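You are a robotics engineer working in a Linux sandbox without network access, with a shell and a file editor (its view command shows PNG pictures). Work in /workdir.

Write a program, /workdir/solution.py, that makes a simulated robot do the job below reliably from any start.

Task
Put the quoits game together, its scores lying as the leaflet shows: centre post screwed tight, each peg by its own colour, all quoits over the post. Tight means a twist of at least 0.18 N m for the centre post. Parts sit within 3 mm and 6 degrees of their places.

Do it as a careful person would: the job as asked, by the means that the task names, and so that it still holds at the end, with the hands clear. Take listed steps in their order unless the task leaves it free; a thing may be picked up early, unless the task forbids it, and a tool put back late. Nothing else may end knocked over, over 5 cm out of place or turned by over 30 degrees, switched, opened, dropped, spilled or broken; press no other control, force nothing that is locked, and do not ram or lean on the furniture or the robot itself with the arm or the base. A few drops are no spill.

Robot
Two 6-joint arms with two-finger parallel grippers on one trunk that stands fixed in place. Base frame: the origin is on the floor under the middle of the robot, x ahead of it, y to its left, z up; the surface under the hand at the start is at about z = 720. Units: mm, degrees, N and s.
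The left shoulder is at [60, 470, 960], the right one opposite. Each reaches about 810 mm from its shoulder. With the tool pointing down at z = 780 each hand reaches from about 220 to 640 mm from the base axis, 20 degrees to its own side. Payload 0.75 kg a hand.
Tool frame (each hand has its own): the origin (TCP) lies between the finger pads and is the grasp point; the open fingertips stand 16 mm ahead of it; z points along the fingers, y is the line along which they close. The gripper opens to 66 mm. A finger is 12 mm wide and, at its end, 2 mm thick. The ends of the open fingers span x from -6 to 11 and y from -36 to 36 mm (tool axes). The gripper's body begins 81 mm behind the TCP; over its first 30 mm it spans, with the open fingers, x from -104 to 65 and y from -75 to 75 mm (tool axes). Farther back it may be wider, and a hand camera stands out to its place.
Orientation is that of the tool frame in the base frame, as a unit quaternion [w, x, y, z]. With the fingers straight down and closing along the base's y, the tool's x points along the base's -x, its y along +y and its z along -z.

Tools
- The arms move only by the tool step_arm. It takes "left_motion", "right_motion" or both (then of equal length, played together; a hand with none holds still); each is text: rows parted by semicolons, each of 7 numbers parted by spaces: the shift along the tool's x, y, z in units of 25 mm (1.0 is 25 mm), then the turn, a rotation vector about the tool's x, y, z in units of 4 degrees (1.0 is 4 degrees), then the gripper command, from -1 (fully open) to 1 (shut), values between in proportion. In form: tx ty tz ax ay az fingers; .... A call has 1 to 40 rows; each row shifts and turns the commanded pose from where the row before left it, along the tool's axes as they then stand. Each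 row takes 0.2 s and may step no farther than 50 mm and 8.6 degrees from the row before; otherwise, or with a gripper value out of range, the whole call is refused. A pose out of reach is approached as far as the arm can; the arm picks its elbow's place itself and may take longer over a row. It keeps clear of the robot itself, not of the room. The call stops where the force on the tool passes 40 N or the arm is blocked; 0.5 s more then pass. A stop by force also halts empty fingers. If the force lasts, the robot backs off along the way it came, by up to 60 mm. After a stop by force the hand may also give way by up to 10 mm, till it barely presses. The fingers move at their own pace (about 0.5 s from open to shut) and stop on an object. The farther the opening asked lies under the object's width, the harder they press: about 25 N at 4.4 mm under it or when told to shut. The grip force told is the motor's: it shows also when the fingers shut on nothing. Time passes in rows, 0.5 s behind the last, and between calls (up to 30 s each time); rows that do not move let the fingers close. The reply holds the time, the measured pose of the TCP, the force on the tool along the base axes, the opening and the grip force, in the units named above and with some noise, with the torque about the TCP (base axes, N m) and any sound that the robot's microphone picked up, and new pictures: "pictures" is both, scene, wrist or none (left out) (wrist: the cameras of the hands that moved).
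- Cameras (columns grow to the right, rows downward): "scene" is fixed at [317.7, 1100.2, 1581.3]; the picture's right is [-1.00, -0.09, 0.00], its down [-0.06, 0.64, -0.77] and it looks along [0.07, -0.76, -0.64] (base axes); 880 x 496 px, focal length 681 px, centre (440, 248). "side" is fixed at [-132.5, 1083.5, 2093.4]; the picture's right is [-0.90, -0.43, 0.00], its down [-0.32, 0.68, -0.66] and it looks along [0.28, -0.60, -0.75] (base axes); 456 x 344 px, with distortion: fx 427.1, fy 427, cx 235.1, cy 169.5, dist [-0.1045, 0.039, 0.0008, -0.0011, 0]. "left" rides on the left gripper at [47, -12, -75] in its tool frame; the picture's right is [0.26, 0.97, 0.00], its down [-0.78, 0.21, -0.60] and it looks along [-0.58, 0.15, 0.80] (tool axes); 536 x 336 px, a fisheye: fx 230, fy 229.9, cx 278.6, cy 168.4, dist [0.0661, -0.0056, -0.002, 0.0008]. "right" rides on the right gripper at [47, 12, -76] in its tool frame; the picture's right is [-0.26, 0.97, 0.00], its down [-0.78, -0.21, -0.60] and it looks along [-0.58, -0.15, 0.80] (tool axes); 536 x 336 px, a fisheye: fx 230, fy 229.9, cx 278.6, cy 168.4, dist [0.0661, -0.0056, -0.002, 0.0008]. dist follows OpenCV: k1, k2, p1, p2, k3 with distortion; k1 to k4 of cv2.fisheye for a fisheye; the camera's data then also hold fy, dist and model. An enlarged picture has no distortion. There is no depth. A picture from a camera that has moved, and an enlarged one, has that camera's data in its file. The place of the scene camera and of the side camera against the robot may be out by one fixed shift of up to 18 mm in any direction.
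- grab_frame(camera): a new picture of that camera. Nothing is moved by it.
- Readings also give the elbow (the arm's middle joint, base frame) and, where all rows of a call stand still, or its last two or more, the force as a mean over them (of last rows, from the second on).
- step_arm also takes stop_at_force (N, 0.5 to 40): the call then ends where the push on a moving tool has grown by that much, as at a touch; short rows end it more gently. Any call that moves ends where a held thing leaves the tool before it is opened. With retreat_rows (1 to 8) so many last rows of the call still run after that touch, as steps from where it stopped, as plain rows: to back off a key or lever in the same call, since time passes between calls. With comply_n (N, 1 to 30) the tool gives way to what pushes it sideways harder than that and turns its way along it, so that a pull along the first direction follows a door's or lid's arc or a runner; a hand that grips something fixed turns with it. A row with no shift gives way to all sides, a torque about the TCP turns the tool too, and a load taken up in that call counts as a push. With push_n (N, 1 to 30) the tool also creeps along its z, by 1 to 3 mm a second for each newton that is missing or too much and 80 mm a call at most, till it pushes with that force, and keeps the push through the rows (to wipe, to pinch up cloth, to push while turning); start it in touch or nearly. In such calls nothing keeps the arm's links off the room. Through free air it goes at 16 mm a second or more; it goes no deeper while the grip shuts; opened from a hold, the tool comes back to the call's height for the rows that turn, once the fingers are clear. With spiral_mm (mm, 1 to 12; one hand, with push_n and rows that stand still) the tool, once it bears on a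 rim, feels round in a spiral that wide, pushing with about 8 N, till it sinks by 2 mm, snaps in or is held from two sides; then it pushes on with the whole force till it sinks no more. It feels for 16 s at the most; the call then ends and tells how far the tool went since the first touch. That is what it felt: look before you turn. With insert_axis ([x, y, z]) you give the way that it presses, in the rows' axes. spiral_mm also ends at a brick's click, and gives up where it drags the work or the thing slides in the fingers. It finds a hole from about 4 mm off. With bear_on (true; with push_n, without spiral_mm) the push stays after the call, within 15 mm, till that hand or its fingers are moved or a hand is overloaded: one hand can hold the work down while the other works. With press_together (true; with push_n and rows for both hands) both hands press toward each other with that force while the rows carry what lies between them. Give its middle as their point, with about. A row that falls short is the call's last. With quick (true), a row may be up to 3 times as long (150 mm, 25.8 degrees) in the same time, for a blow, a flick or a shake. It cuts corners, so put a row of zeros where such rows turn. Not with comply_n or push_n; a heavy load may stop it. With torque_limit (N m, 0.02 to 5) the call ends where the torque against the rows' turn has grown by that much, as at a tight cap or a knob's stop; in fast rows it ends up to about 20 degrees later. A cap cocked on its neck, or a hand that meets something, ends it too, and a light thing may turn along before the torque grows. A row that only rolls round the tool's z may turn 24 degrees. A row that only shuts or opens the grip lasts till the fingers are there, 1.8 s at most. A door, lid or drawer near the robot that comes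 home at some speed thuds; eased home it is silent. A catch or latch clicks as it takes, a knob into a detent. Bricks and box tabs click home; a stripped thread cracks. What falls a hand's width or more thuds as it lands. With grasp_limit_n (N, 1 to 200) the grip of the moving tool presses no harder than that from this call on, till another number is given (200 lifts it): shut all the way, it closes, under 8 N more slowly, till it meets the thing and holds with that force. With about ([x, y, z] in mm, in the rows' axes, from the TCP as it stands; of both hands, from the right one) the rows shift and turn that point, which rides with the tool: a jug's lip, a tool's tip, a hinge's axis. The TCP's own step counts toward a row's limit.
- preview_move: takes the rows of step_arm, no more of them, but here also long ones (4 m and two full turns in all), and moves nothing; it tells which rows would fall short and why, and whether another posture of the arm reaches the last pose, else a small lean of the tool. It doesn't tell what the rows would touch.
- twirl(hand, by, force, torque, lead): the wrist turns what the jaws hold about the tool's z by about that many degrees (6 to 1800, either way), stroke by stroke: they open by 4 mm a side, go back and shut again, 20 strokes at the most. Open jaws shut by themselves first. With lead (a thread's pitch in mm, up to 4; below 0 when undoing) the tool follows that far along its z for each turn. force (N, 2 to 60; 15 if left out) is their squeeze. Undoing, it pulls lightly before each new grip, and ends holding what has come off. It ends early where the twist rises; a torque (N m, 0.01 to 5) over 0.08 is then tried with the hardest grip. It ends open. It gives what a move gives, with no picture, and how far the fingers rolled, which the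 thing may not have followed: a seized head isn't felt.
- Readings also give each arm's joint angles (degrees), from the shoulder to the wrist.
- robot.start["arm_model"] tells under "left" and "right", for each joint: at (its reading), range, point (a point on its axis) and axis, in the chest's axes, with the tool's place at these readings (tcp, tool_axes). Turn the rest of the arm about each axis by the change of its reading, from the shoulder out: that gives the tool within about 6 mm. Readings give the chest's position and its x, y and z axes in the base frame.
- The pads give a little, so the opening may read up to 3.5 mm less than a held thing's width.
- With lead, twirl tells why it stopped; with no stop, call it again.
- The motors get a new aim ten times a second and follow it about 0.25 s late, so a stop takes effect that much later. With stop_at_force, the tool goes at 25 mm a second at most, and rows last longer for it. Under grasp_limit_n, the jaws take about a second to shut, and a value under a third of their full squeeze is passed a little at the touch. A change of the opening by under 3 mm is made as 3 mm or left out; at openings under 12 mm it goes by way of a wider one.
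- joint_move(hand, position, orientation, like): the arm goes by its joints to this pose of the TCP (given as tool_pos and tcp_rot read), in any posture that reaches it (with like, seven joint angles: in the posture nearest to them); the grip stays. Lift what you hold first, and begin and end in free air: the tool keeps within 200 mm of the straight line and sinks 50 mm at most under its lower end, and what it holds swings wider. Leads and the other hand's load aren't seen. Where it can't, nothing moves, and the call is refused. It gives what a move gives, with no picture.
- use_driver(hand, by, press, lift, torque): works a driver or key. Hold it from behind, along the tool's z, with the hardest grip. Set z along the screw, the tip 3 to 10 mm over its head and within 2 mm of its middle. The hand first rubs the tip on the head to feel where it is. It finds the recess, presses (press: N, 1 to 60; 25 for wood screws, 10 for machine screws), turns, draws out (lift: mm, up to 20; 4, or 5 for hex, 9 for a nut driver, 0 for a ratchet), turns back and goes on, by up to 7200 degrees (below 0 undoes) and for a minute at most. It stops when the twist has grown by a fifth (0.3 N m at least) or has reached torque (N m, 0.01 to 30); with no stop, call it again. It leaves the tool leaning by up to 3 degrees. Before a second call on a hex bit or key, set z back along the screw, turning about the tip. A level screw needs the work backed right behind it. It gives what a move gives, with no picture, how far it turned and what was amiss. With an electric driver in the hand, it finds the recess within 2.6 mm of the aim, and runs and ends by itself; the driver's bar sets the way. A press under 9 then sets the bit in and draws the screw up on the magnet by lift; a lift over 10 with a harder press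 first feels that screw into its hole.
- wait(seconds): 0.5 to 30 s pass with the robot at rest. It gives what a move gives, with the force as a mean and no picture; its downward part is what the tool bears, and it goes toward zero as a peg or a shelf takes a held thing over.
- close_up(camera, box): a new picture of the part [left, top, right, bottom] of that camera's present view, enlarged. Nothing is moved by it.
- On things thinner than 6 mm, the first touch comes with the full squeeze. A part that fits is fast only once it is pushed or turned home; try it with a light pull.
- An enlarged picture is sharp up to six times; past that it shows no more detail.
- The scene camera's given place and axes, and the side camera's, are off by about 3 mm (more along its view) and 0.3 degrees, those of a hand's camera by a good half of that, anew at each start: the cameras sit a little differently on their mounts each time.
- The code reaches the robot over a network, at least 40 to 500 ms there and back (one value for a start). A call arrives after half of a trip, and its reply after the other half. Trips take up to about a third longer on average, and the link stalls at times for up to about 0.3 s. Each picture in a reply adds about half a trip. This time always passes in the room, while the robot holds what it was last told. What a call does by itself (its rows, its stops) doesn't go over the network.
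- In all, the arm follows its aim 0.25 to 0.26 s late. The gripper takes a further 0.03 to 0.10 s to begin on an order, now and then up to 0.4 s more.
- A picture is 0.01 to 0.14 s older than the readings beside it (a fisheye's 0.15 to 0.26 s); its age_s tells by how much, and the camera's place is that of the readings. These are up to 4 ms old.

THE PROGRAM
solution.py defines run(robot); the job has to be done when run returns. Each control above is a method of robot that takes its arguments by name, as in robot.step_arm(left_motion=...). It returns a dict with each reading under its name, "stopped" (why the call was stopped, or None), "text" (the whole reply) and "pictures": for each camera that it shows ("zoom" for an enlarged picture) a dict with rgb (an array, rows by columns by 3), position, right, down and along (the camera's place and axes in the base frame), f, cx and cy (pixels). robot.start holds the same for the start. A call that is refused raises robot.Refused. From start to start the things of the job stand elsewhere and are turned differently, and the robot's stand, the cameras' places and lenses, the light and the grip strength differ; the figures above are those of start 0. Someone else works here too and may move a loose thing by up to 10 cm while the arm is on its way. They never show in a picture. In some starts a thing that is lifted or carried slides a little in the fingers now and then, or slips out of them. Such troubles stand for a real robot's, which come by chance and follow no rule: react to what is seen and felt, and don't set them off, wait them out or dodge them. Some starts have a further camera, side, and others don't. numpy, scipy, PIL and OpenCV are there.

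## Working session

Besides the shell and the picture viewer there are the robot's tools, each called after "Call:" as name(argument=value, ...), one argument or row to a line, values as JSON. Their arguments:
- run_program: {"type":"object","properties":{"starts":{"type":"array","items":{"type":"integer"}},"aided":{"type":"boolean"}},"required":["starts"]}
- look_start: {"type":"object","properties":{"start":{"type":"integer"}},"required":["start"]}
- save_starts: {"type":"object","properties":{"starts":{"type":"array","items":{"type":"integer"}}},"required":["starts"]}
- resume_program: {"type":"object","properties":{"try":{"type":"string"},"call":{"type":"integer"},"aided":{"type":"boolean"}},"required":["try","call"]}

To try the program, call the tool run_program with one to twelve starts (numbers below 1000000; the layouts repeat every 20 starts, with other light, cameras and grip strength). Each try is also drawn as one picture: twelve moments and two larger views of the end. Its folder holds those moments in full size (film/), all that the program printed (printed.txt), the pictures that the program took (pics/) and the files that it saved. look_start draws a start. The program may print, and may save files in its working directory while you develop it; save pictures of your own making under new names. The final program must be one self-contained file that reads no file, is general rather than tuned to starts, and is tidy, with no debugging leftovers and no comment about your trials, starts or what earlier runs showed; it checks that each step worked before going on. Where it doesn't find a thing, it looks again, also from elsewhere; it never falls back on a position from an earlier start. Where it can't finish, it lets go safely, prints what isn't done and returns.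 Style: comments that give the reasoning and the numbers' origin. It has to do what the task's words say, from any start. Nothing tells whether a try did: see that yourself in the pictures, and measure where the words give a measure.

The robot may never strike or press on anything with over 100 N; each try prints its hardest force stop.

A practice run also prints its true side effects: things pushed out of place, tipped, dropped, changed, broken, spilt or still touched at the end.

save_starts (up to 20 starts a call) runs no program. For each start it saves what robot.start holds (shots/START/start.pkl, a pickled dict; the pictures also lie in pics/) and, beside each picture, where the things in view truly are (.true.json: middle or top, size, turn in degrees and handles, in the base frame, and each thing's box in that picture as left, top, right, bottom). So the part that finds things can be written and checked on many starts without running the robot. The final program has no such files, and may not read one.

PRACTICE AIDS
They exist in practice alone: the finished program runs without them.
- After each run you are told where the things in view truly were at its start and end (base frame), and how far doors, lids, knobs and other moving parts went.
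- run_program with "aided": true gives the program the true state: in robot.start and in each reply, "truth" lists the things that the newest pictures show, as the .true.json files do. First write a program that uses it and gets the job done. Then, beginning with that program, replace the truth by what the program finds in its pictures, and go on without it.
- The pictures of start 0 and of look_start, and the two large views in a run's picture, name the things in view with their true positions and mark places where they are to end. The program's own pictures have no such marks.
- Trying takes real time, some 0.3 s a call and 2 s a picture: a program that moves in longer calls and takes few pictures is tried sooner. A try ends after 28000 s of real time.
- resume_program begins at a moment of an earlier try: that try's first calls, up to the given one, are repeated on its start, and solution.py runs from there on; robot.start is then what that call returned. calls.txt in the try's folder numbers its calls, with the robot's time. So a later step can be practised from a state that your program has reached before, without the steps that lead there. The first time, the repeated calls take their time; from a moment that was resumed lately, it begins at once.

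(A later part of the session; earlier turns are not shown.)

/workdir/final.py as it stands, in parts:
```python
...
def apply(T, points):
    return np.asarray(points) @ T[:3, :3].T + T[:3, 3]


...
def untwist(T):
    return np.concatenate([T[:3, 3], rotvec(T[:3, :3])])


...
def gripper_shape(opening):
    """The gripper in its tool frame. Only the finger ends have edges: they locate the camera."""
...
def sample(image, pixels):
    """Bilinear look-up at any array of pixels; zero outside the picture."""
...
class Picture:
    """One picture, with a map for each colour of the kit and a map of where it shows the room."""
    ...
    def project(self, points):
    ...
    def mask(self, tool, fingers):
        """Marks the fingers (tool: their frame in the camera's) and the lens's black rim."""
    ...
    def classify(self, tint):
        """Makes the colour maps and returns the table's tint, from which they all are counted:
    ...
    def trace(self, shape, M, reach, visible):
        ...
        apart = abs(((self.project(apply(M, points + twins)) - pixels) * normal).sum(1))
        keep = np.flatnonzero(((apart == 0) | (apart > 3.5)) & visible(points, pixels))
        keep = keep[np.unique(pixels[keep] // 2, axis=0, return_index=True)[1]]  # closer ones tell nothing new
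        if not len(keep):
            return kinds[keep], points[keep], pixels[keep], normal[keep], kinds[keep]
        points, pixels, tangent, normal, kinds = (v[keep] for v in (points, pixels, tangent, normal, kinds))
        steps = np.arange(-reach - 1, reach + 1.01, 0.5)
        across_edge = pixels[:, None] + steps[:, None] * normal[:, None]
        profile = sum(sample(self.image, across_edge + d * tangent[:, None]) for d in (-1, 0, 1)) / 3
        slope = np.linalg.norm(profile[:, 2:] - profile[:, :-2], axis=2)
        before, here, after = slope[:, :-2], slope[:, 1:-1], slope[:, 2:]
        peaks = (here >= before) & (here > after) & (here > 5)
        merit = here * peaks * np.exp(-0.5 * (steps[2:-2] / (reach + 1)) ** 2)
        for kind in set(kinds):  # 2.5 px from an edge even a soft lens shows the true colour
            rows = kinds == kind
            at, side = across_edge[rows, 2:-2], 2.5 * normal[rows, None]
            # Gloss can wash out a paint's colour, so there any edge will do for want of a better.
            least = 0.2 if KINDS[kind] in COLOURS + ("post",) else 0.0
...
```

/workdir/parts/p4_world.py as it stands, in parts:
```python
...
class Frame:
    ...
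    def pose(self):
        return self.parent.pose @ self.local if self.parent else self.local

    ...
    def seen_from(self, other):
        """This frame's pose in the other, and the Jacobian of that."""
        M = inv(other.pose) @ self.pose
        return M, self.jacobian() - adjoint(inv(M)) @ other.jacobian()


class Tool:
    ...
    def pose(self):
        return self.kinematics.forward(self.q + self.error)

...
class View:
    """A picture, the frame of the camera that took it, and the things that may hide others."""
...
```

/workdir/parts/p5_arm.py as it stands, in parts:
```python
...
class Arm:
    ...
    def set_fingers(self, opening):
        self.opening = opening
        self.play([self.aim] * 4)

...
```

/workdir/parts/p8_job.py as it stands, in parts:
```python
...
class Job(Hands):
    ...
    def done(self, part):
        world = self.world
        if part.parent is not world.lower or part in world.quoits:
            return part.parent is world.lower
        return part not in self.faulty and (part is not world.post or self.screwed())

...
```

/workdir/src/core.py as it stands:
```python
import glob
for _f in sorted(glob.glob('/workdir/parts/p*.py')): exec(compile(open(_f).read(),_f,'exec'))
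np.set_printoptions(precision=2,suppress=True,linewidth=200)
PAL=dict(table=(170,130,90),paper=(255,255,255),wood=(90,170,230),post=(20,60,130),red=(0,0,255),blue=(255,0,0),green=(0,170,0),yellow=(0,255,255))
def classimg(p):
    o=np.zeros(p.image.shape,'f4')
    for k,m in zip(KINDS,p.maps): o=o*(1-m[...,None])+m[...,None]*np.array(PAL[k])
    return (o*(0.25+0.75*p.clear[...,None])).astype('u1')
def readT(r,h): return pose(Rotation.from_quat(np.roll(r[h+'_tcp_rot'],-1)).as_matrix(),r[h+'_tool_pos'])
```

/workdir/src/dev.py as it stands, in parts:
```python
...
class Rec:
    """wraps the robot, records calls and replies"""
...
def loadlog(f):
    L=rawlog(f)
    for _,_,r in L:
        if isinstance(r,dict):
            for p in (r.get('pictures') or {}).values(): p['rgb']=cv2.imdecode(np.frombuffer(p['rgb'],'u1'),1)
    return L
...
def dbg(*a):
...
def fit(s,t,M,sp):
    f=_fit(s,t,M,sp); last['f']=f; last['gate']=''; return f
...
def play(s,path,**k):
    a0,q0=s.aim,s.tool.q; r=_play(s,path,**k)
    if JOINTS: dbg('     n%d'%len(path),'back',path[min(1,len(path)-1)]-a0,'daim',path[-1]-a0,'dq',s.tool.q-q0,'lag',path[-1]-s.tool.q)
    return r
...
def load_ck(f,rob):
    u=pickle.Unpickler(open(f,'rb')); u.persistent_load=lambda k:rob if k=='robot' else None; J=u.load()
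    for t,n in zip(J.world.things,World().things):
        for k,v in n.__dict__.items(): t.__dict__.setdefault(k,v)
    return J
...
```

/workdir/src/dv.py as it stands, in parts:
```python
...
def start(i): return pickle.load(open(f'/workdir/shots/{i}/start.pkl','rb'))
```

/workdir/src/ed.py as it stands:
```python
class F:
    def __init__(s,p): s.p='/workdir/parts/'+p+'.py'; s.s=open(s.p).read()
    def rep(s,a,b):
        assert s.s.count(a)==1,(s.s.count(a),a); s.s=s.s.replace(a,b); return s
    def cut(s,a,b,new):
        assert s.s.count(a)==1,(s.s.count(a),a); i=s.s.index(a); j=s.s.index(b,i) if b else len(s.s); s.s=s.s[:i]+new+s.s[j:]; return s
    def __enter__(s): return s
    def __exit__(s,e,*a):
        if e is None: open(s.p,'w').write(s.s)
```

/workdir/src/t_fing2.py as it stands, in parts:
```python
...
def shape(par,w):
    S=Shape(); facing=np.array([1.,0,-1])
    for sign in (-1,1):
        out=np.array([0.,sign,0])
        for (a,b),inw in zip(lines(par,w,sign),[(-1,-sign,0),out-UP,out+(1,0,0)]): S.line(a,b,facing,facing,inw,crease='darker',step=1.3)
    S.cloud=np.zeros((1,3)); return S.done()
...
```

```bash
cd /workdir; grep -A45 "FAULT upper" runs/056_start134/dbg.txt | grep -v "err\|preview" | cut -c1-170 | head -40; echo; grep -A40 "FAULT upper" runs/056_start9/dbg.txt | grep -v "err\|preview" | cut -c1-170 | head -30; echo; awk '{print $2}' /tmp/mc/f1 | sort | uniq -c; grep -v "^[0-9]* ok" /tmp/mc/f1 | cut -c1-900
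```

```text
FAULT upper bar 2.0 [338.79 -38.62 916.38] None None 43.4
  look 125r low:58/1.00 upp:40/0.00 q1:46/0.00! q3:98/0.94
SETBACK the upper bar has shifted in the fingers
STEP upper bar call 125 clock 156.4
SEEK quoit 1 0
  look 128r low:129/0.99 upp:110/0.99
SEEK quoit 1 90
  look 130r upp:110/0.97 FOUND-q1[ 452. -195.  726.] q2:69/0.00! FOUND-q2[ 527. -228.  726.] q3:56/0.96
site False [328.96  79.92 718.39] -44.76
SETBACK no arm can move the upper bar
STEP upper bar call 131 clock 168.4
LAY DOWN upper bar [390.  -90.  718.5]
SEEK upper bar 0
  look 141r low:88/1.00 upp:138/0.97 gre:40/1.00 q1:93/0.98 q2:92/1.00 rac:30/0.85
site False [328.87  80.17 718.43] -44.76
  look 145r low:237/0.96 upp:170/1.00
TAKE upper bar right 2.79 [-48.11   0.    21.02 179.01   0.    18.82] [  57.52   40.8    94.43  -15.95   39.46 -110.62]
  look 148r low:112/0.98 upp:142/1.00
  look 150r low:136/0.99 upp:132/1.00
  look 152r upp:128/1.00
closed 43.7 33.0 None
  look 155r low:137/0.99 upp:114/0.98
in hand [-0.06 -0.13 -0.18 -0.42  0.24  1.07] 43.7
JOIN
  look 157r low:156/1.00 upp:97/0.99
  look 159r low:142/1.00 upp:88/1.00
  look 169r low:145/0.99 upp:88/1.00
  look 171r low:138/1.00 upp:88/1.00
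   at [ 1.24  2.75 25.2   0.4  -1.27  0.4 ] [-2.6, -5.6, 5.9] 43.7
JOIN

FAULT upper bar 1.0 [409.48 175.24 858.71] None None 43.7
  look 113l low:131/0.99 upp:37/0.00 blu:53/1.00 rac:37/1.00
SETBACK the upper bar has shifted in the fingers
STEP upper bar call 113 clock 267.1
site False [411.92 240.13 719.46] 45.12
SETBACK no arm can move the upper bar
STEP upper bar call 114 clock 271.5
site False [411.92 240.13 719.46] 45.12
SETBACK no arm can move the upper bar
STEP upper bar call 115 clock 280.7
LAY DOWN upper bar [510.   420.   719.86]
SEEK upper bar 0
  look 125l low:38/1.00 upp:158/0.95 red:41/1.00 blu:30/1.00 gre:55/1.00 rac:124/0.99
site False [411.17 240.09 719.35] 45.18
  look 127l upp:216/0.97
TAKE upper bar left 2.15 [ -46.5   -0.    21.  -180.    -0.     0. ] [ 3.47 46.2  81.65 -0.06 52.07 33.46]
  look 129l upp:131/1.00 blu:80/1.00 yel:50/0.88 rac:47/1.00
  look 131l upp:125/1.00 blu:46/1.00 rac:50/1.00
  look 136l upp:129/1.00 blu:44/1.00 rac:47/1.00
  look 138l upp:126/1.00 rac:25/1.00
closed 43.7 32.2 None
  look 141l upp:114/0.99 blu:42/1.00 rac:53/1.00
in hand [ 0.04 -0.03 -0.18  0.17 -0.7   0.22] 43.7
JOIN
  look 143l low:99/1.00 upp:90/0.99 blu:71/0.96 rac:74/1.00
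  look 145l low:121/1.00 upp:91/1.00 rac:66/0.98

     60 ok
```

```bash
cd /workdir; for d in runs/0[345]*_start*; do [ -f $d/dbg.txt ] && awk -v d=$d '/^STEP/{s=$2" "$3} /^SETBACK the lower bar is not/{if(s!="upper bar")c[s]++} END{for(k in c) print d,k,c[k]}' $d/dbg.txt; done; grep -B8 -A12 "SETBACK the lower bar is not" runs/056_start2/dbg.txt | grep -v "preview" | cut -c1-170;  grep -B8 -A12 "SETBACK the lower bar is not" runs/052_start119/dbg.txt | grep -v "preview" | cut -c1-170
```

```text
runs/032_start35 quoit 1 1
runs/032_start38 quoit 2 1
runs/032_start38 quoit 3 1
runs/040_start50 centre post 1
runs/044_start67 blue peg 1
runs/044_start67 centre post 1
runs/044_start68 yellow peg 2
runs/044_start71 red peg 1
runs/044_start72 yellow peg 5
runs/052_start112 yellow peg 2
runs/052_start119 quoit 2 1
runs/056_start2 yellow peg 3
  look 455l yel:93/1.00 rac:129/1.00
  err [0.13 0.04 0.5 ] [-0.06 -0.11  0.01]
closed 18.4 32.9 None
  look 458l yel:44/0.93 rac:150/1.00
in hand [-0.01 -0.22  0.29  0.68 -0.63  0.  ] 18.4
PLANT 12
  look 460l upp:64/0.98 yel:43/0.98 q1:31/0.97 q2:66/0.97
  look 462l upp:51/0.56! yel:44/0.95 q2:45/0.96
SETBACK the lower bar is not where it was
STEP yellow peg call 462 clock 860.0
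SEEK lower bar 0
  look 465l low:48/1.00 upp:128/0.96 gre:53/1.00 yel:28/0.00 cen:63/0.98 q3:65/0.77 rac:91/0.86
PLANT 12
FAULT yellow peg 1.0 [321.41  62.85 942.2 ] None None 18.4
  look 477l upp:76/1.00 yel:32/0.00 q2:59/0.95
  look 479l upp:42/0.00! yel:43/0.95 q2:41/0.98
SETBACK the lower bar is not where it was
STEP yellow peg call 479 clock 880.2
SEEK lower bar 0
  look 482l low:49/1.00 upp:126/0.96 gre:55/1.00 yel:26/0.00 cen:59/0.98 q3:59/0.71 rac:90/0.88
PLANT 12
  look 491l upp:76/1.00 yel:33/0.00 q2:60/1.00
  look 493l upp:41/1.00 yel:42/0.93 q2:40/0.93
  err [-2.59  1.84 -0.94] [ 0.16  0.56 -0.15]
  err [-0.62  0.44 -0.48] [ 0.32 -0.04 -0.01]
  look 495l upp:43/0.97 yel:41/0.93 q2:41/0.95
  err [-0.95  1.12 -0.4 ] [ 0.47  0.19 -0.  ]
  err [ 0.07  0.55 -0.57] [ 0.11 -0.04  0.01]
  look 497l upp:44/0.00! yel:31/0.00 q2:42/0.95
SETBACK the lower bar is not where it was
STEP yellow peg call 497 clock 904.8
PLANT 12
  look 500l yel:44/0.95 rac:44/1.00
  look 502l rac:36/1.00
  err [ 1.33 -1.96  2.17] [-0.63 -0.01  0.07]
  err [-1.32  0.48 -0.47] [0.01 0.51 0.22]
  err [-0.34  0.39  0.25] [ 0.01  0.02 -0.02]
  look 505l yel:27/0.00 rac:33/1.00
  err [-0.81  0.56 -0.2 ] [ 0.38  0.15 -0.01]
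  err [-1.35  0.24 -7.53] [-0.11 -0.27 -0.03]
  err [-0.16  0.44 -3.54] [-0.04 -0.34 -0.21]
     push 4 [-0.16  0.44 -3.54] [-3.7, 0.8, 0.8] 18.4
  err [1.19 0.23 0.78] [ 0.44 -0.16 -0.1 ]
  look 597r q2:62/0.94
  err [-0.66 -2.41  0.08] [-0.39  0.42 -0.17]
closed 37.7 0.0 None
  look 603r q2:51/0.51
in hand [ 1.56 -0.6   0.44  0.66  0.5  -0.26] 37.7
RING
  look 605r low:96/0.81! red:39/0.97 blu:61/1.00 cen:38/0.97 q2:51/0.49 rac:45/0.87
SETBACK the lower bar is not where it was
STEP quoit 2 call 605 clock 1143.0
SEEK lower bar 0
  look 608r low:121/0.84 upp:25/1.00 red:45/1.00 blu:59/1.00 q2:48/0.42
RING
  look 610r low:92/0.79 red:38/0.97 blu:65/0.97 cen:34/0.91 q2:51/0.00 rac:51/0.97
  look 612r low:107/0.85 red:62/1.00 blu:69/1.00 cen:43/0.77 q2:51/0.00 rac:64/0.97
  err [-0.18 -3.63 -2.55] [-0.27  0.08 -0.45]
  err [-0.22 -0.35 -1.23] [-0.02  0.32 -0.04]
  look 614r low:116/0.86 red:67/1.00 blu:73/1.00 cen:36/0.86 q2:53/0.49 rac:62/0.95
  err [-0.31  0.05 -1.37] [-0.02  0.26 -0.11]
  look 616r low:116/0.90 red:36/1.00 cen:46/0.98
   at [ 0.9   0.01 -0.09  0.1   0.13 -0.08] [0.8, 2.2, 2.3] 38.7
```

```bash
cd /workdir; python3 - <<'E'
import cv2,numpy as np
ims=[cv2.resize(cv2.imread('runs/056_start2/ov/%sl.jpg'%n),None,fx=.85,fy=.85) for n in (460,462,479,497)]
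cv2.imwrite('v/m1.png',np.vstack([np.hstack(ims[:2]),np.hstack(ims[2:])]))
E
grep -A60 "STEP yellow" runs/044_start72/dbg.txt | grep -v "preview\|err" | cut -c1-150 | head -60; grep -n "def bar_shape" -A48 parts/p2_shapes.py
```

```text
STEP yellow peg call 358 clock 770.9
TAKE yellow peg left 0.0 [   2.41   -0.65   50.    -23.49 -178.46    0.  ] [12.48 33.21 98.31  0.53 48.58 -2.87]
  look 361l upp:57/0.97 gre:50/1.00 yel:67/0.97 rac:48/1.00
  look 363l upp:40/0.81 yel:84/0.96 rac:142/1.00
  look 365l upp:33/0.76 yel:86/0.98 rac:139/1.00
  look 367l yel:94/0.96 rac:128/1.00
closed 18.5 33.2 None
  look 370l upp:40/0.81 yel:63/0.24 rac:138/1.00
in hand [-0.11  0.05  0.58  0.03  0.23  0.  ] 18.5
PLANT 12
  look 372l upp:64/1.00 yel:48/0.94
  look 374l upp:43/0.44! yel:47/0.96
SETBACK the lower bar is not where it was
STEP yellow peg call 374 clock 804.7
SEEK lower bar 0
  look 377l low:50/1.00 upp:126/0.99 gre:45/1.00 yel:47/0.94 cen:56/1.00 q3:59/0.75 rac:107/0.94
PLANT 12
  look 379l upp:75/1.00 yel:47/0.98
  look 381l upp:42/0.72 yel:32/0.25
  look 383l upp:43/0.00! yel:64/0.28
SETBACK the lower bar is not where it was
STEP yellow peg call 383 clock 826.5
SEEK lower bar 0
  look 386l low:50/1.00 upp:129/1.00 gre:49/1.00 yel:67/0.34 cen:57/1.00 q3:58/0.95 rac:112/0.99
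PLANT 12
  look 388l upp:74/1.00 yel:46/0.98
  look 390l upp:42/0.72 yel:33/0.30
  look 393l upp:43/0.00! yel:47/0.96
SETBACK the lower bar is not where it was
STEP yellow peg call 393 clock 853.9
SEEK lower bar 0
  look 396l low:49/1.00 upp:128/0.99 gre:56/1.00 yel:48/0.98 cen:55/1.00 q3:61/0.79 rac:113/0.97
PLANT 12
  look 398l upp:74/1.00 yel:48/0.98
  look 400l upp:39/0.43! yel:67/0.27
SETBACK the lower bar is not where it was
STEP yellow peg call 400 clock 870.5
SEEK lower bar 0
  look 403l low:48/1.00 upp:130/0.99 gre:52/1.00 yel:67/0.42 cen:49/1.00 q3:59/0.76 rac:111/1.00
PLANT 12
  look 405l upp:75/1.00 yel:49/0.96
  look 407l upp:44/0.92 yel:35/0.29
  look 409l upp:44/0.67 yel:38/0.29
  look 411l upp:41/0.55? yel:48/0.94
  look 413l upp:51/0.42! yel:69/0.25
SETBACK the lower bar is not where it was
STEP yellow peg call 413 clock 903.9
SEEK lower bar 0
  look 416l low:47/1.00 upp:126/1.00 gre:47/1.00 yel:48/0.94 cen:51/1.00 q3:58/0.74 rac:110/0.97
PLANT 12
  look 418l low:62/0.98 upp:45/1.00 red:38/1.00 yel:65/0.17 q2:51/0.84
  look 420l low:36/1.00 yel:47/0.96
  look 424l low:40/1.00 yel:47/0.94
     push 4 [  1.31  -1.57 -12.05] [-3.6, 7.4, 5.6] 18.5
      TRUE yellow quoit peg [265.0, 7.0, 783.0] yaw -58.0 tilt 1
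     push 7 [ 0.61 -1.16 -9.25] [-3.7, 6.6, 6.3] 18.5
      TRUE yellow quoit peg [265.0, 7.0, 780.0] yaw -57.0 tilt 1
  look 429l low:56/0.98 upp:37/1.00
   at [ 0.47 -1.2   9.36 -0.72  0.69  0.48] [2.3, -4.1, 0.7] 18.5
     push 10 [ 0.22 -0.3  -7.72] [-0.2, 1.5, 8.1] 18.5
132:def bar_shape(lower, colours):
133-    """A cross bar along x, with colours[0] on its -x arm. The lower one is notched from above."""
134-    shape, y, z = Shape(), BAR_WIDTH / 2, BAR_HEIGHT
135-    inner = [(-LABEL_FROM, -NOTCH_HALF), (NOTCH_HALF, LABEL_FROM)] if lower else [(-LABEL_FROM, LABEL_FROM)]
136-    arms = [(-BAR_HALF, -NOTCH_HALF), (NOTCH_HALF, BAR_HALF)]
137-    # Beside a label only 2 mm of wood show, too little for a clean edge.
138-    plank(shape, BAR_HALF, inner + [(-BAR_HALF, -LABEL_TO), (LABEL_TO, BAR_HALF)], arms)
139-    for sign, colour, arm in zip((-1, 1), colours, arms):
140-        out = np.array([sign, 0.0, 0])
141-        shape.hole(sign * HOLE_AT, HOLE_RADIUS)
142-        for x, inward in ((LABEL_FROM, out), (LABEL_TO, -out)):
143-            shape.line((sign * x, 2 - y, z), (sign * x, y - 2, z), UP, UP, inward, crease=colour, step=2.5)
144-        shape.box(arm, (-y, y), (0, z))
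145-        shape.marks.append((colour, out * (LABEL_FROM + LABEL_TO) / 2 + z * UP))
146-    if lower:
147-        shape.box((-NOTCH_HALF, NOTCH_HALF), (-y, y), (0, z / 2))
148-        shape.drum(4, z / 2, STUD_TOP)
149-    else:
150-        shape.box((-NOTCH_HALF, NOTCH_HALF), (-y, y), (z / 2, z))
151-        shape.hole(0, 4.8)
152-    return shape.done()
153-
154-
155-def rack_shape():
156-    shape, span = Shape(), [(-RACK_HALF, RACK_HALF)]
157-    plank(shape, RACK_HALF, span, span)
158-    shape.box(span[0], (-BAR_WIDTH / 2, BAR_WIDTH / 2), (0, BAR_HEIGHT))
159-    return shape.done()
160-
161-
162-def post_shape():
163-    """z runs from the flat end, which has the nut, to the dome."""
164-    shape = Shape()
165-    shape.revolve([(0, 0), (POST_RADIUS, 0), (POST_RADIUS, 89.3), (10.6, 98.3), (5, POST_LENGTH),
166-                   (0, POST_LENGTH)], "post")
167-    shape.drum(POST_RADIUS, 0, POST_LENGTH)
168-    shape.span = 2 * POST_RADIUS + PAD_GIVE
169-    return shape.done()
170-
171-
172-def peg_shape(colour):
173-    """z runs from the tenon's end to the dome."""
174-    shape = Shape()
175-    shape.revolve([(0, TENON_LENGTH), (PEG_RADIUS, TENON_LENGTH), (PEG_RADIUS, 74.5), (8.3, 81.2), (3.7, 85.2),
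176-                   (0, PEG_LENGTH)], colour)
177-    shape.drum(PEG_RADIUS, TENON_LENGTH, PEG_LENGTH)
178-    shape.drum(TENON_RADIUS, 0, TENON_LENGTH)
179-    shape.span = 2 * PEG_RADIUS + PAD_GIVE
180-    return shape.done()
```

View /workdir/v/m1.png

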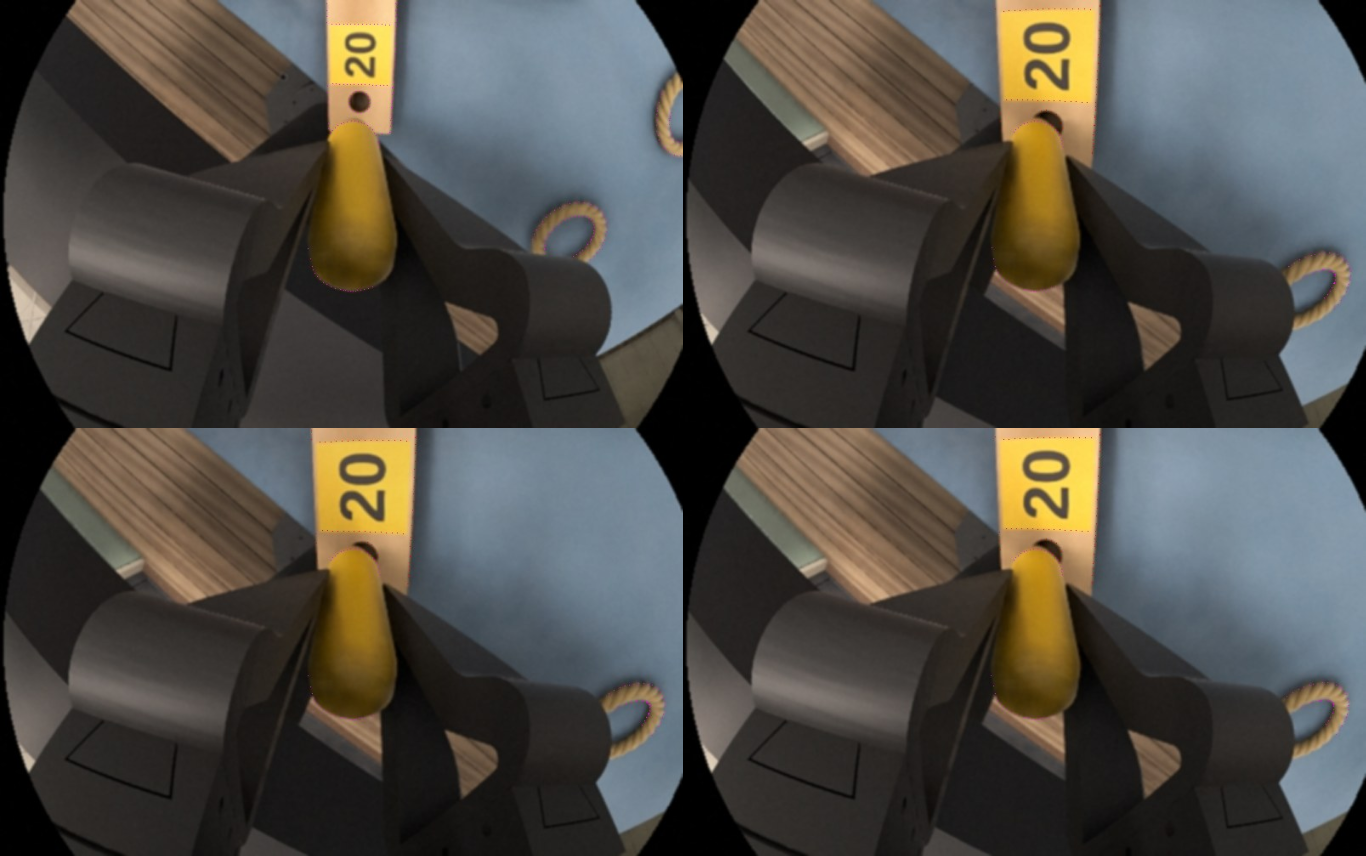

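```bash
cd /workdir; ls runs/056_start2/ck*; cat > /tmp/dy.py <<'E'
import sys; sys.path.insert(0,'/workdir/src')
import dev; from dev import *
core.dbg=dev.dbg=lambda *a:0; dev.SHOTS=False
d=sys.argv[1]; n=int(sys.argv[2])
L=loadlog(d+'/log.pkl'); 
class R: n=0
J=load_ck(d+'/ck_%03d.pkl'%n,R); W=J.world; a=J.arms[0]
data=L[n][2]['pictures']['left']; p=Picture(data); p.mask(inv(a.camera.local), gripper_shape(round(a.width)).solids[:4]); print(a.tint,p.classify(a.tint)); v=View(p,a.camera,W.things)
t=W.upper; t.misses=W.lower.misses=0; M,Jc=t.seen_from(v.camera); sp=Jc@W.kalman.P@Jc.T+np.diag(np.square(NUDGED))/25
tr=Picture.trace
def trace(s,shape,M_,reach,vis):
    r=tr(s,shape,M_,reach,vis); print(reach,untwist(inv(M)@M_),'view',collections.Counter(KINDS[k] for k in r[0]),'found',collections.Counter(KINDS[k] for k in r[4]),(((s.project(apply(M_,r[1]))-r[2])*r[3]).sum(1)).round(1)); return r
Picture.trace=trace
f=v.fit(t,M,sp); print(f.in_view,f.quality)
cv2.imwrite('/workdir/v/m1.png',cv2.resize(np.hstack([data['rgb'][:170,200:380,::-1],classimg(p)[:170,200:380]]),None,fx=3,fy=3))
print(data['rgb'][60:95:3,262])
E
python3 /tmp/dy.py runs/056_start2 479
```

```text
runs/056_start2/ck_018.pkl
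runs/056_start2/ck_098.pkl
runs/056_start2/ck_143.pkl
runs/056_start2/ck_278.pkl
runs/056_start2/ck_336.pkl
runs/056_start2/ck_389.pkl
runs/056_start2/ck_440.pkl
runs/056_start2/ck_462.pkl
runs/056_start2/ck_479.pkl
runs/056_start2/ck_497.pkl
runs/056_start2/ck_586.pkl
runs/056_start2/ck_616.pkl
runs/056_start2/ck_641.pkl
[-0.13  0.1 ] [-0.13  0.1 ]
12 [0. 0. 0. 0. 0. 0.] view Counter({'yellow': 32, 'wood': 6, 'darker': 5}) found Counter({'yellow': 32, 'wood': 5, 'darker': 5}) [-0.3 -0.4 -0.3 -0.  -0.  11.4  0.5 11.   0.6 10.8  0.7 10.5  0.8 10.4  0.7 10.1  0.8 10.   0.8  9.9  0.6 -0.6  9.8  0.5 -0.5  0.5  9.7 -0.5  9.6  0.6 -0.3 -0.3  9.7  0.8  0.7  9.7  0.6  9.9  0.5
 10.   0.4 10. ]
7 [ 2.39 -1.12  4.54  0.12 -0.33 -0.22] view Counter({'yellow': 32, 'wood': 12, 'darker': 5}) found Counter({'yellow': 32, 'wood': 12, 'darker': 5}) [-1.3 -1.5 -1.  -1.1 -1.1  6.1  3.2  5.9  3.3  5.6  3.4  5.4  3.8  5.1  3.2  5.   3.3  4.8  3.3  4.6  3.4 -3.   3.3  4.5 -2.7  4.5  3.3 -2.6  4.5  3.2 -2.1 -1.6  3.4  4.5  3.3  4.5  3.4  4.6  3.1
  4.8  3.1  5.  -1.1 -1.3 -0.9 -1.1 -1.3 -1.1 -1.8]
4 [ 2.72 -0.7   4.48  0.12 -0.37 -0.12] view Counter({'yellow': 32, 'wood': 5, 'darker': 5}) found Counter({'yellow': 23, 'wood': 5, 'darker': 5}) [-1.5 -1.8 -1.4 -1.2 -1.4  3.7  3.9  4.   3.7  3.8  4.2  3.8  4.1  3.9 -3.6  4.   3.9 -3.3  3.9  4.  -2.9  3.9  4.  -2.3 -1.5  3.9  3.9  4.   4.   4.   3.8  4.1  3.6]
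2.5 [ 1.55 -0.3   2.62  0.09 -0.19  0.21] view Counter({'yellow': 32, 'wood': 5, 'darker': 5}) found Counter({'yellow': 15, 'wood': 5, 'darker': 5}) [-0.8 -0.5 -0.1 -0.3 -0.1  2.1  2.2  2.2  2.6  2.2  2.3  2.3  2.4 -2.2  2.4 -2.3  2.5 -2.3  2.6 -2.  -1.8  2.5  2.6  2.5  2.4]
2 [-0.35 -0.04 -0.23 -0.02  0.03 -0.03] view Counter({'yellow': 32, 'wood': 6, 'darker': 5}) found Counter({'yellow': 32, 'wood': 5, 'darker': 5}) [-0.1 -0.2 -0.1  0.   0.   0.1  0.   0.3  0.1  0.3  0.2  0.2  0.3  0.2  0.2  0.4  0.3  0.4  0.1  0.4  0.  -0.1  0.4 -0.  -0.   0.   0.4 -0.1  0.3  0.1 -0.1 -0.2  0.4  0.3  0.2  0.4  0.   0.4 -0.
  0.3 -0.2  0.1]
43 0.9714285714285714
[[221 173  52]
 [222 175  55]
 [219 171  53]
 [219 172  52]
 [217 169  50]
 [213 165  47]
 [214 166  50]
 [190 146  71]
 [166 127  87]
 [160 123  85]
 [162 125  87]
 [165 127  87]]
```

View /workdir/v/m1.png

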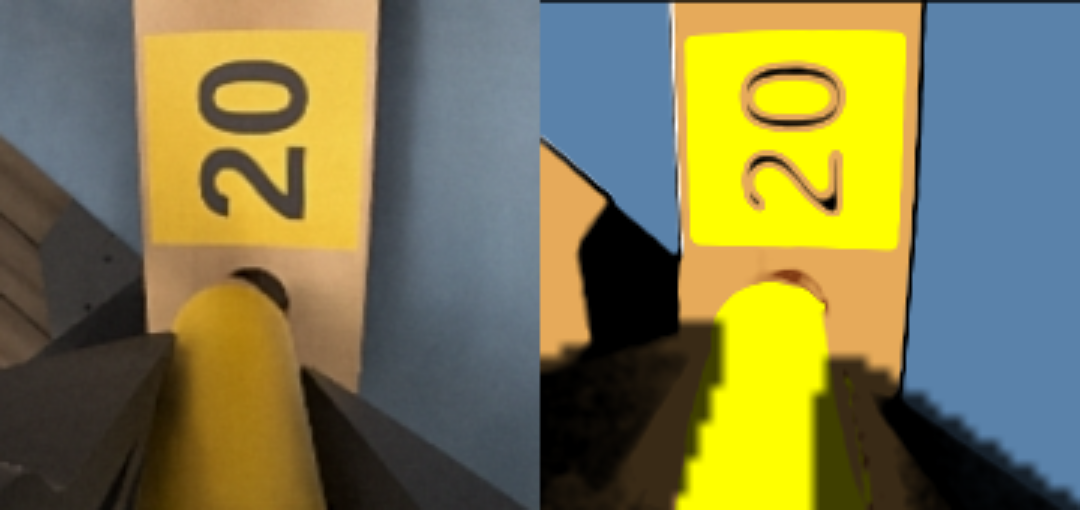

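```bash
cd /workdir; python3 - <<'E'
import sys; sys.path.insert(0,'src')
from ed import F
with F('p3_vision') as f:
    f.rep("""        profile = sum(sample(self.image, across_edge + d * tangent[:, None]) for d in (-1, 0, 1)) / 3
""","""        last = np.array(self.clear.shape[::-1]) - 1  # the picture's own border must not pass for an edge
        profile = sum(sample(self.image, np.clip(across_edge + d * tangent[:, None], 0, last)) for d in (-1, 0, 1)) / 3
""")
E
for n in 462 479 497; do python3 /tmp/dy.py runs/056_start2 $n | grep -E "^[0-9]+ [01]\.[0-9]+$"; done; for n in 374 383 393 400 413; do python3 /tmp/dy.py runs/044_start72 $n | grep -E "^[0-9]+ [01]\.[0-9]+$"; done
for x in "044_start67" "044_start71" "040_start50" "032_start35" "032_start38" "044_start68" "052_start112"; do grep -v "err\|preview" runs/$x/dbg.txt | grep -B2 "SETBACK the lower bar is not" | cut -c1-150 | sed "s/^/$x /"; done
```

```text
44 1.0
43 0.9714285714285714
44 1.0
43 1.0
44 1.0
44 0.9722222222222222
39 1.0
44 1.0
044_start67 TWIST 0.29
044_start67   look 319l low:121/0.38! FOUND-low[327. 105. 738.] upp:123/0.96 blu:29/1.00 yel:28/0.96 cen:75/0.97 rac:34/0.93
044_start67 SETBACK the lower bar is not where it was
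044_start67 --
044_start67   look 485l low:53/1.00 upp:101/0.98 blu:47/0.96 q2:89/0.94
044_start67   look 487l low:36/0.00! blu:69/0.00! cen:31/1.00
044_start67 SETBACK the lower bar is not where it was
044_start71   look 369l low:43/1.00 red:46/0.98
044_start71   look 372l low:43/0.00! red:47/0.96
044_start71 SETBACK the lower bar is not where it was
040_start50 TWIST 0.3
040_start50   look 235l low:68/0.16! upp:147/0.32! cen:116/0.15!
040_start50 SETBACK the lower bar is not where it was
032_start35 RING
032_start35   look 545r low:48/0.44! upp:43/0.38! blu:68/0.51! gre:40/0.30! cen:73/0.44! q1:50/0.32 q2:36/0.00!
032_start35 SETBACK the lower bar is not where it was
032_start38 RING
032_start38   look 452r low:82/0.35! FOUND-low[361. 126. 739.] red:59/1.00 blu:66/1.00 cen:35/0.97 q2:53/0.00
032_start38 SETBACK the lower bar is not where it was
032_start38 --
032_start38 RING
032_start38   look 520r low:43/0.33! FOUND-low[361. 124. 739.] red:45/1.00 blu:58/1.00 cen:24/0.96 q3:52/0.44
032_start38 SETBACK the lower bar is not where it was
044_start68   look 398l upp:44/1.00 yel:45/0.96 q1:68/0.91
044_start68   look 401l upp:44/0.00! yel:45/0.96 q1:66/0.91
044_start68 SETBACK the lower bar is not where it was
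044_start68 --
044_start68   look 406l upp:77/1.00 yel:66/0.32 q1:101/0.98
044_start68   look 408l upp:39/0.00! yel:67/0.25 q1:71/0.87
044_start68 SETBACK the lower bar is not where it was
052_start112   look 026l low:132/1.00 upp:242/1.00
052_start112   look 028l low:120/0.38! FOUND-low[428.  75. 738.]
052_start112 SETBACK the lower bar is not where it was
052_start112 --
052_start112   look 394l upp:51/1.00 yel:42/0.98
052_start112   look 396l upp:44/0.00! yel:42/1.00
052_start112 SETBACK the lower bar is not where it was
052_start112 --
052_start112   look 407l upp:63/1.00 yel:42/0.95
052_start112   look 409l upp:47/0.00! yel:42/1.00
052_start112 SETBACK the lower bar is not where it was
```

```bash
cd /workdir; cat > src/sol_fault.py <<'E'
import os; os.environ["OMP_NUM_THREADS"]=os.environ["OPENBLAS_NUM_THREADS"]="1"
import sys; sys.path.insert(0,"/workdir/src")
from dev import *
cv2.setNumThreads(1)
# practice only: slackens or opens the grip now and then, to exercise the recovery
def run(robot):
    rob=Rec(robot); rng=np.random.default_rng(int(abs(sum(robot.start['left_contact_force'])*1e3+sum(robot.start['left_tool_pos'])*10))); RUN=Arm.run; done=collections.Counter()
    def frun(s,path,touching=False):
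        t=s.held; f1,f3=sys._getframe(1).f_code.co_name,sys._getframe(3).f_code.co_name
        lift=f1=='slide' and f3=='take'
        if t and not touching and (lift or f1=='travel') and len(path)>6 and not done[t.name] and sum(done.values())<4 and rng.random()<(.08 if 'peg' in t.name else .1 if 'quoit' in t.name else .2):
            done[t.name]+=1; k=len(path)-1 if lift else rng.integers(2,len(path)-1); s.play(path[:k]); path=path[k:]
            if 'quoit' in t.name or rng.random()<(.7 if lift else .35):
                o=s.opening; s.set_fingers(25 if 'quoit' in t.name else s.width+6); s.set_fingers(o); what='drop'
            else:
                s.play([s.aim]*3,grasp_limit_n=1); s.play([s.aim]*2,grasp_limit_n=200); what='slack'
            dbg('FAULT',t.name,what,f1,s.pose[:3,3],s.width); print('fault',t.name,what,f1,s.pose[:3,3].round())
        return RUN(s,path,touching)
    Arm.run=frun
    core.run(rob); dbg('END',rob.n,rob.clock)
E
cp src/sol_fault.py solution.py
```

```text
(no output)
```

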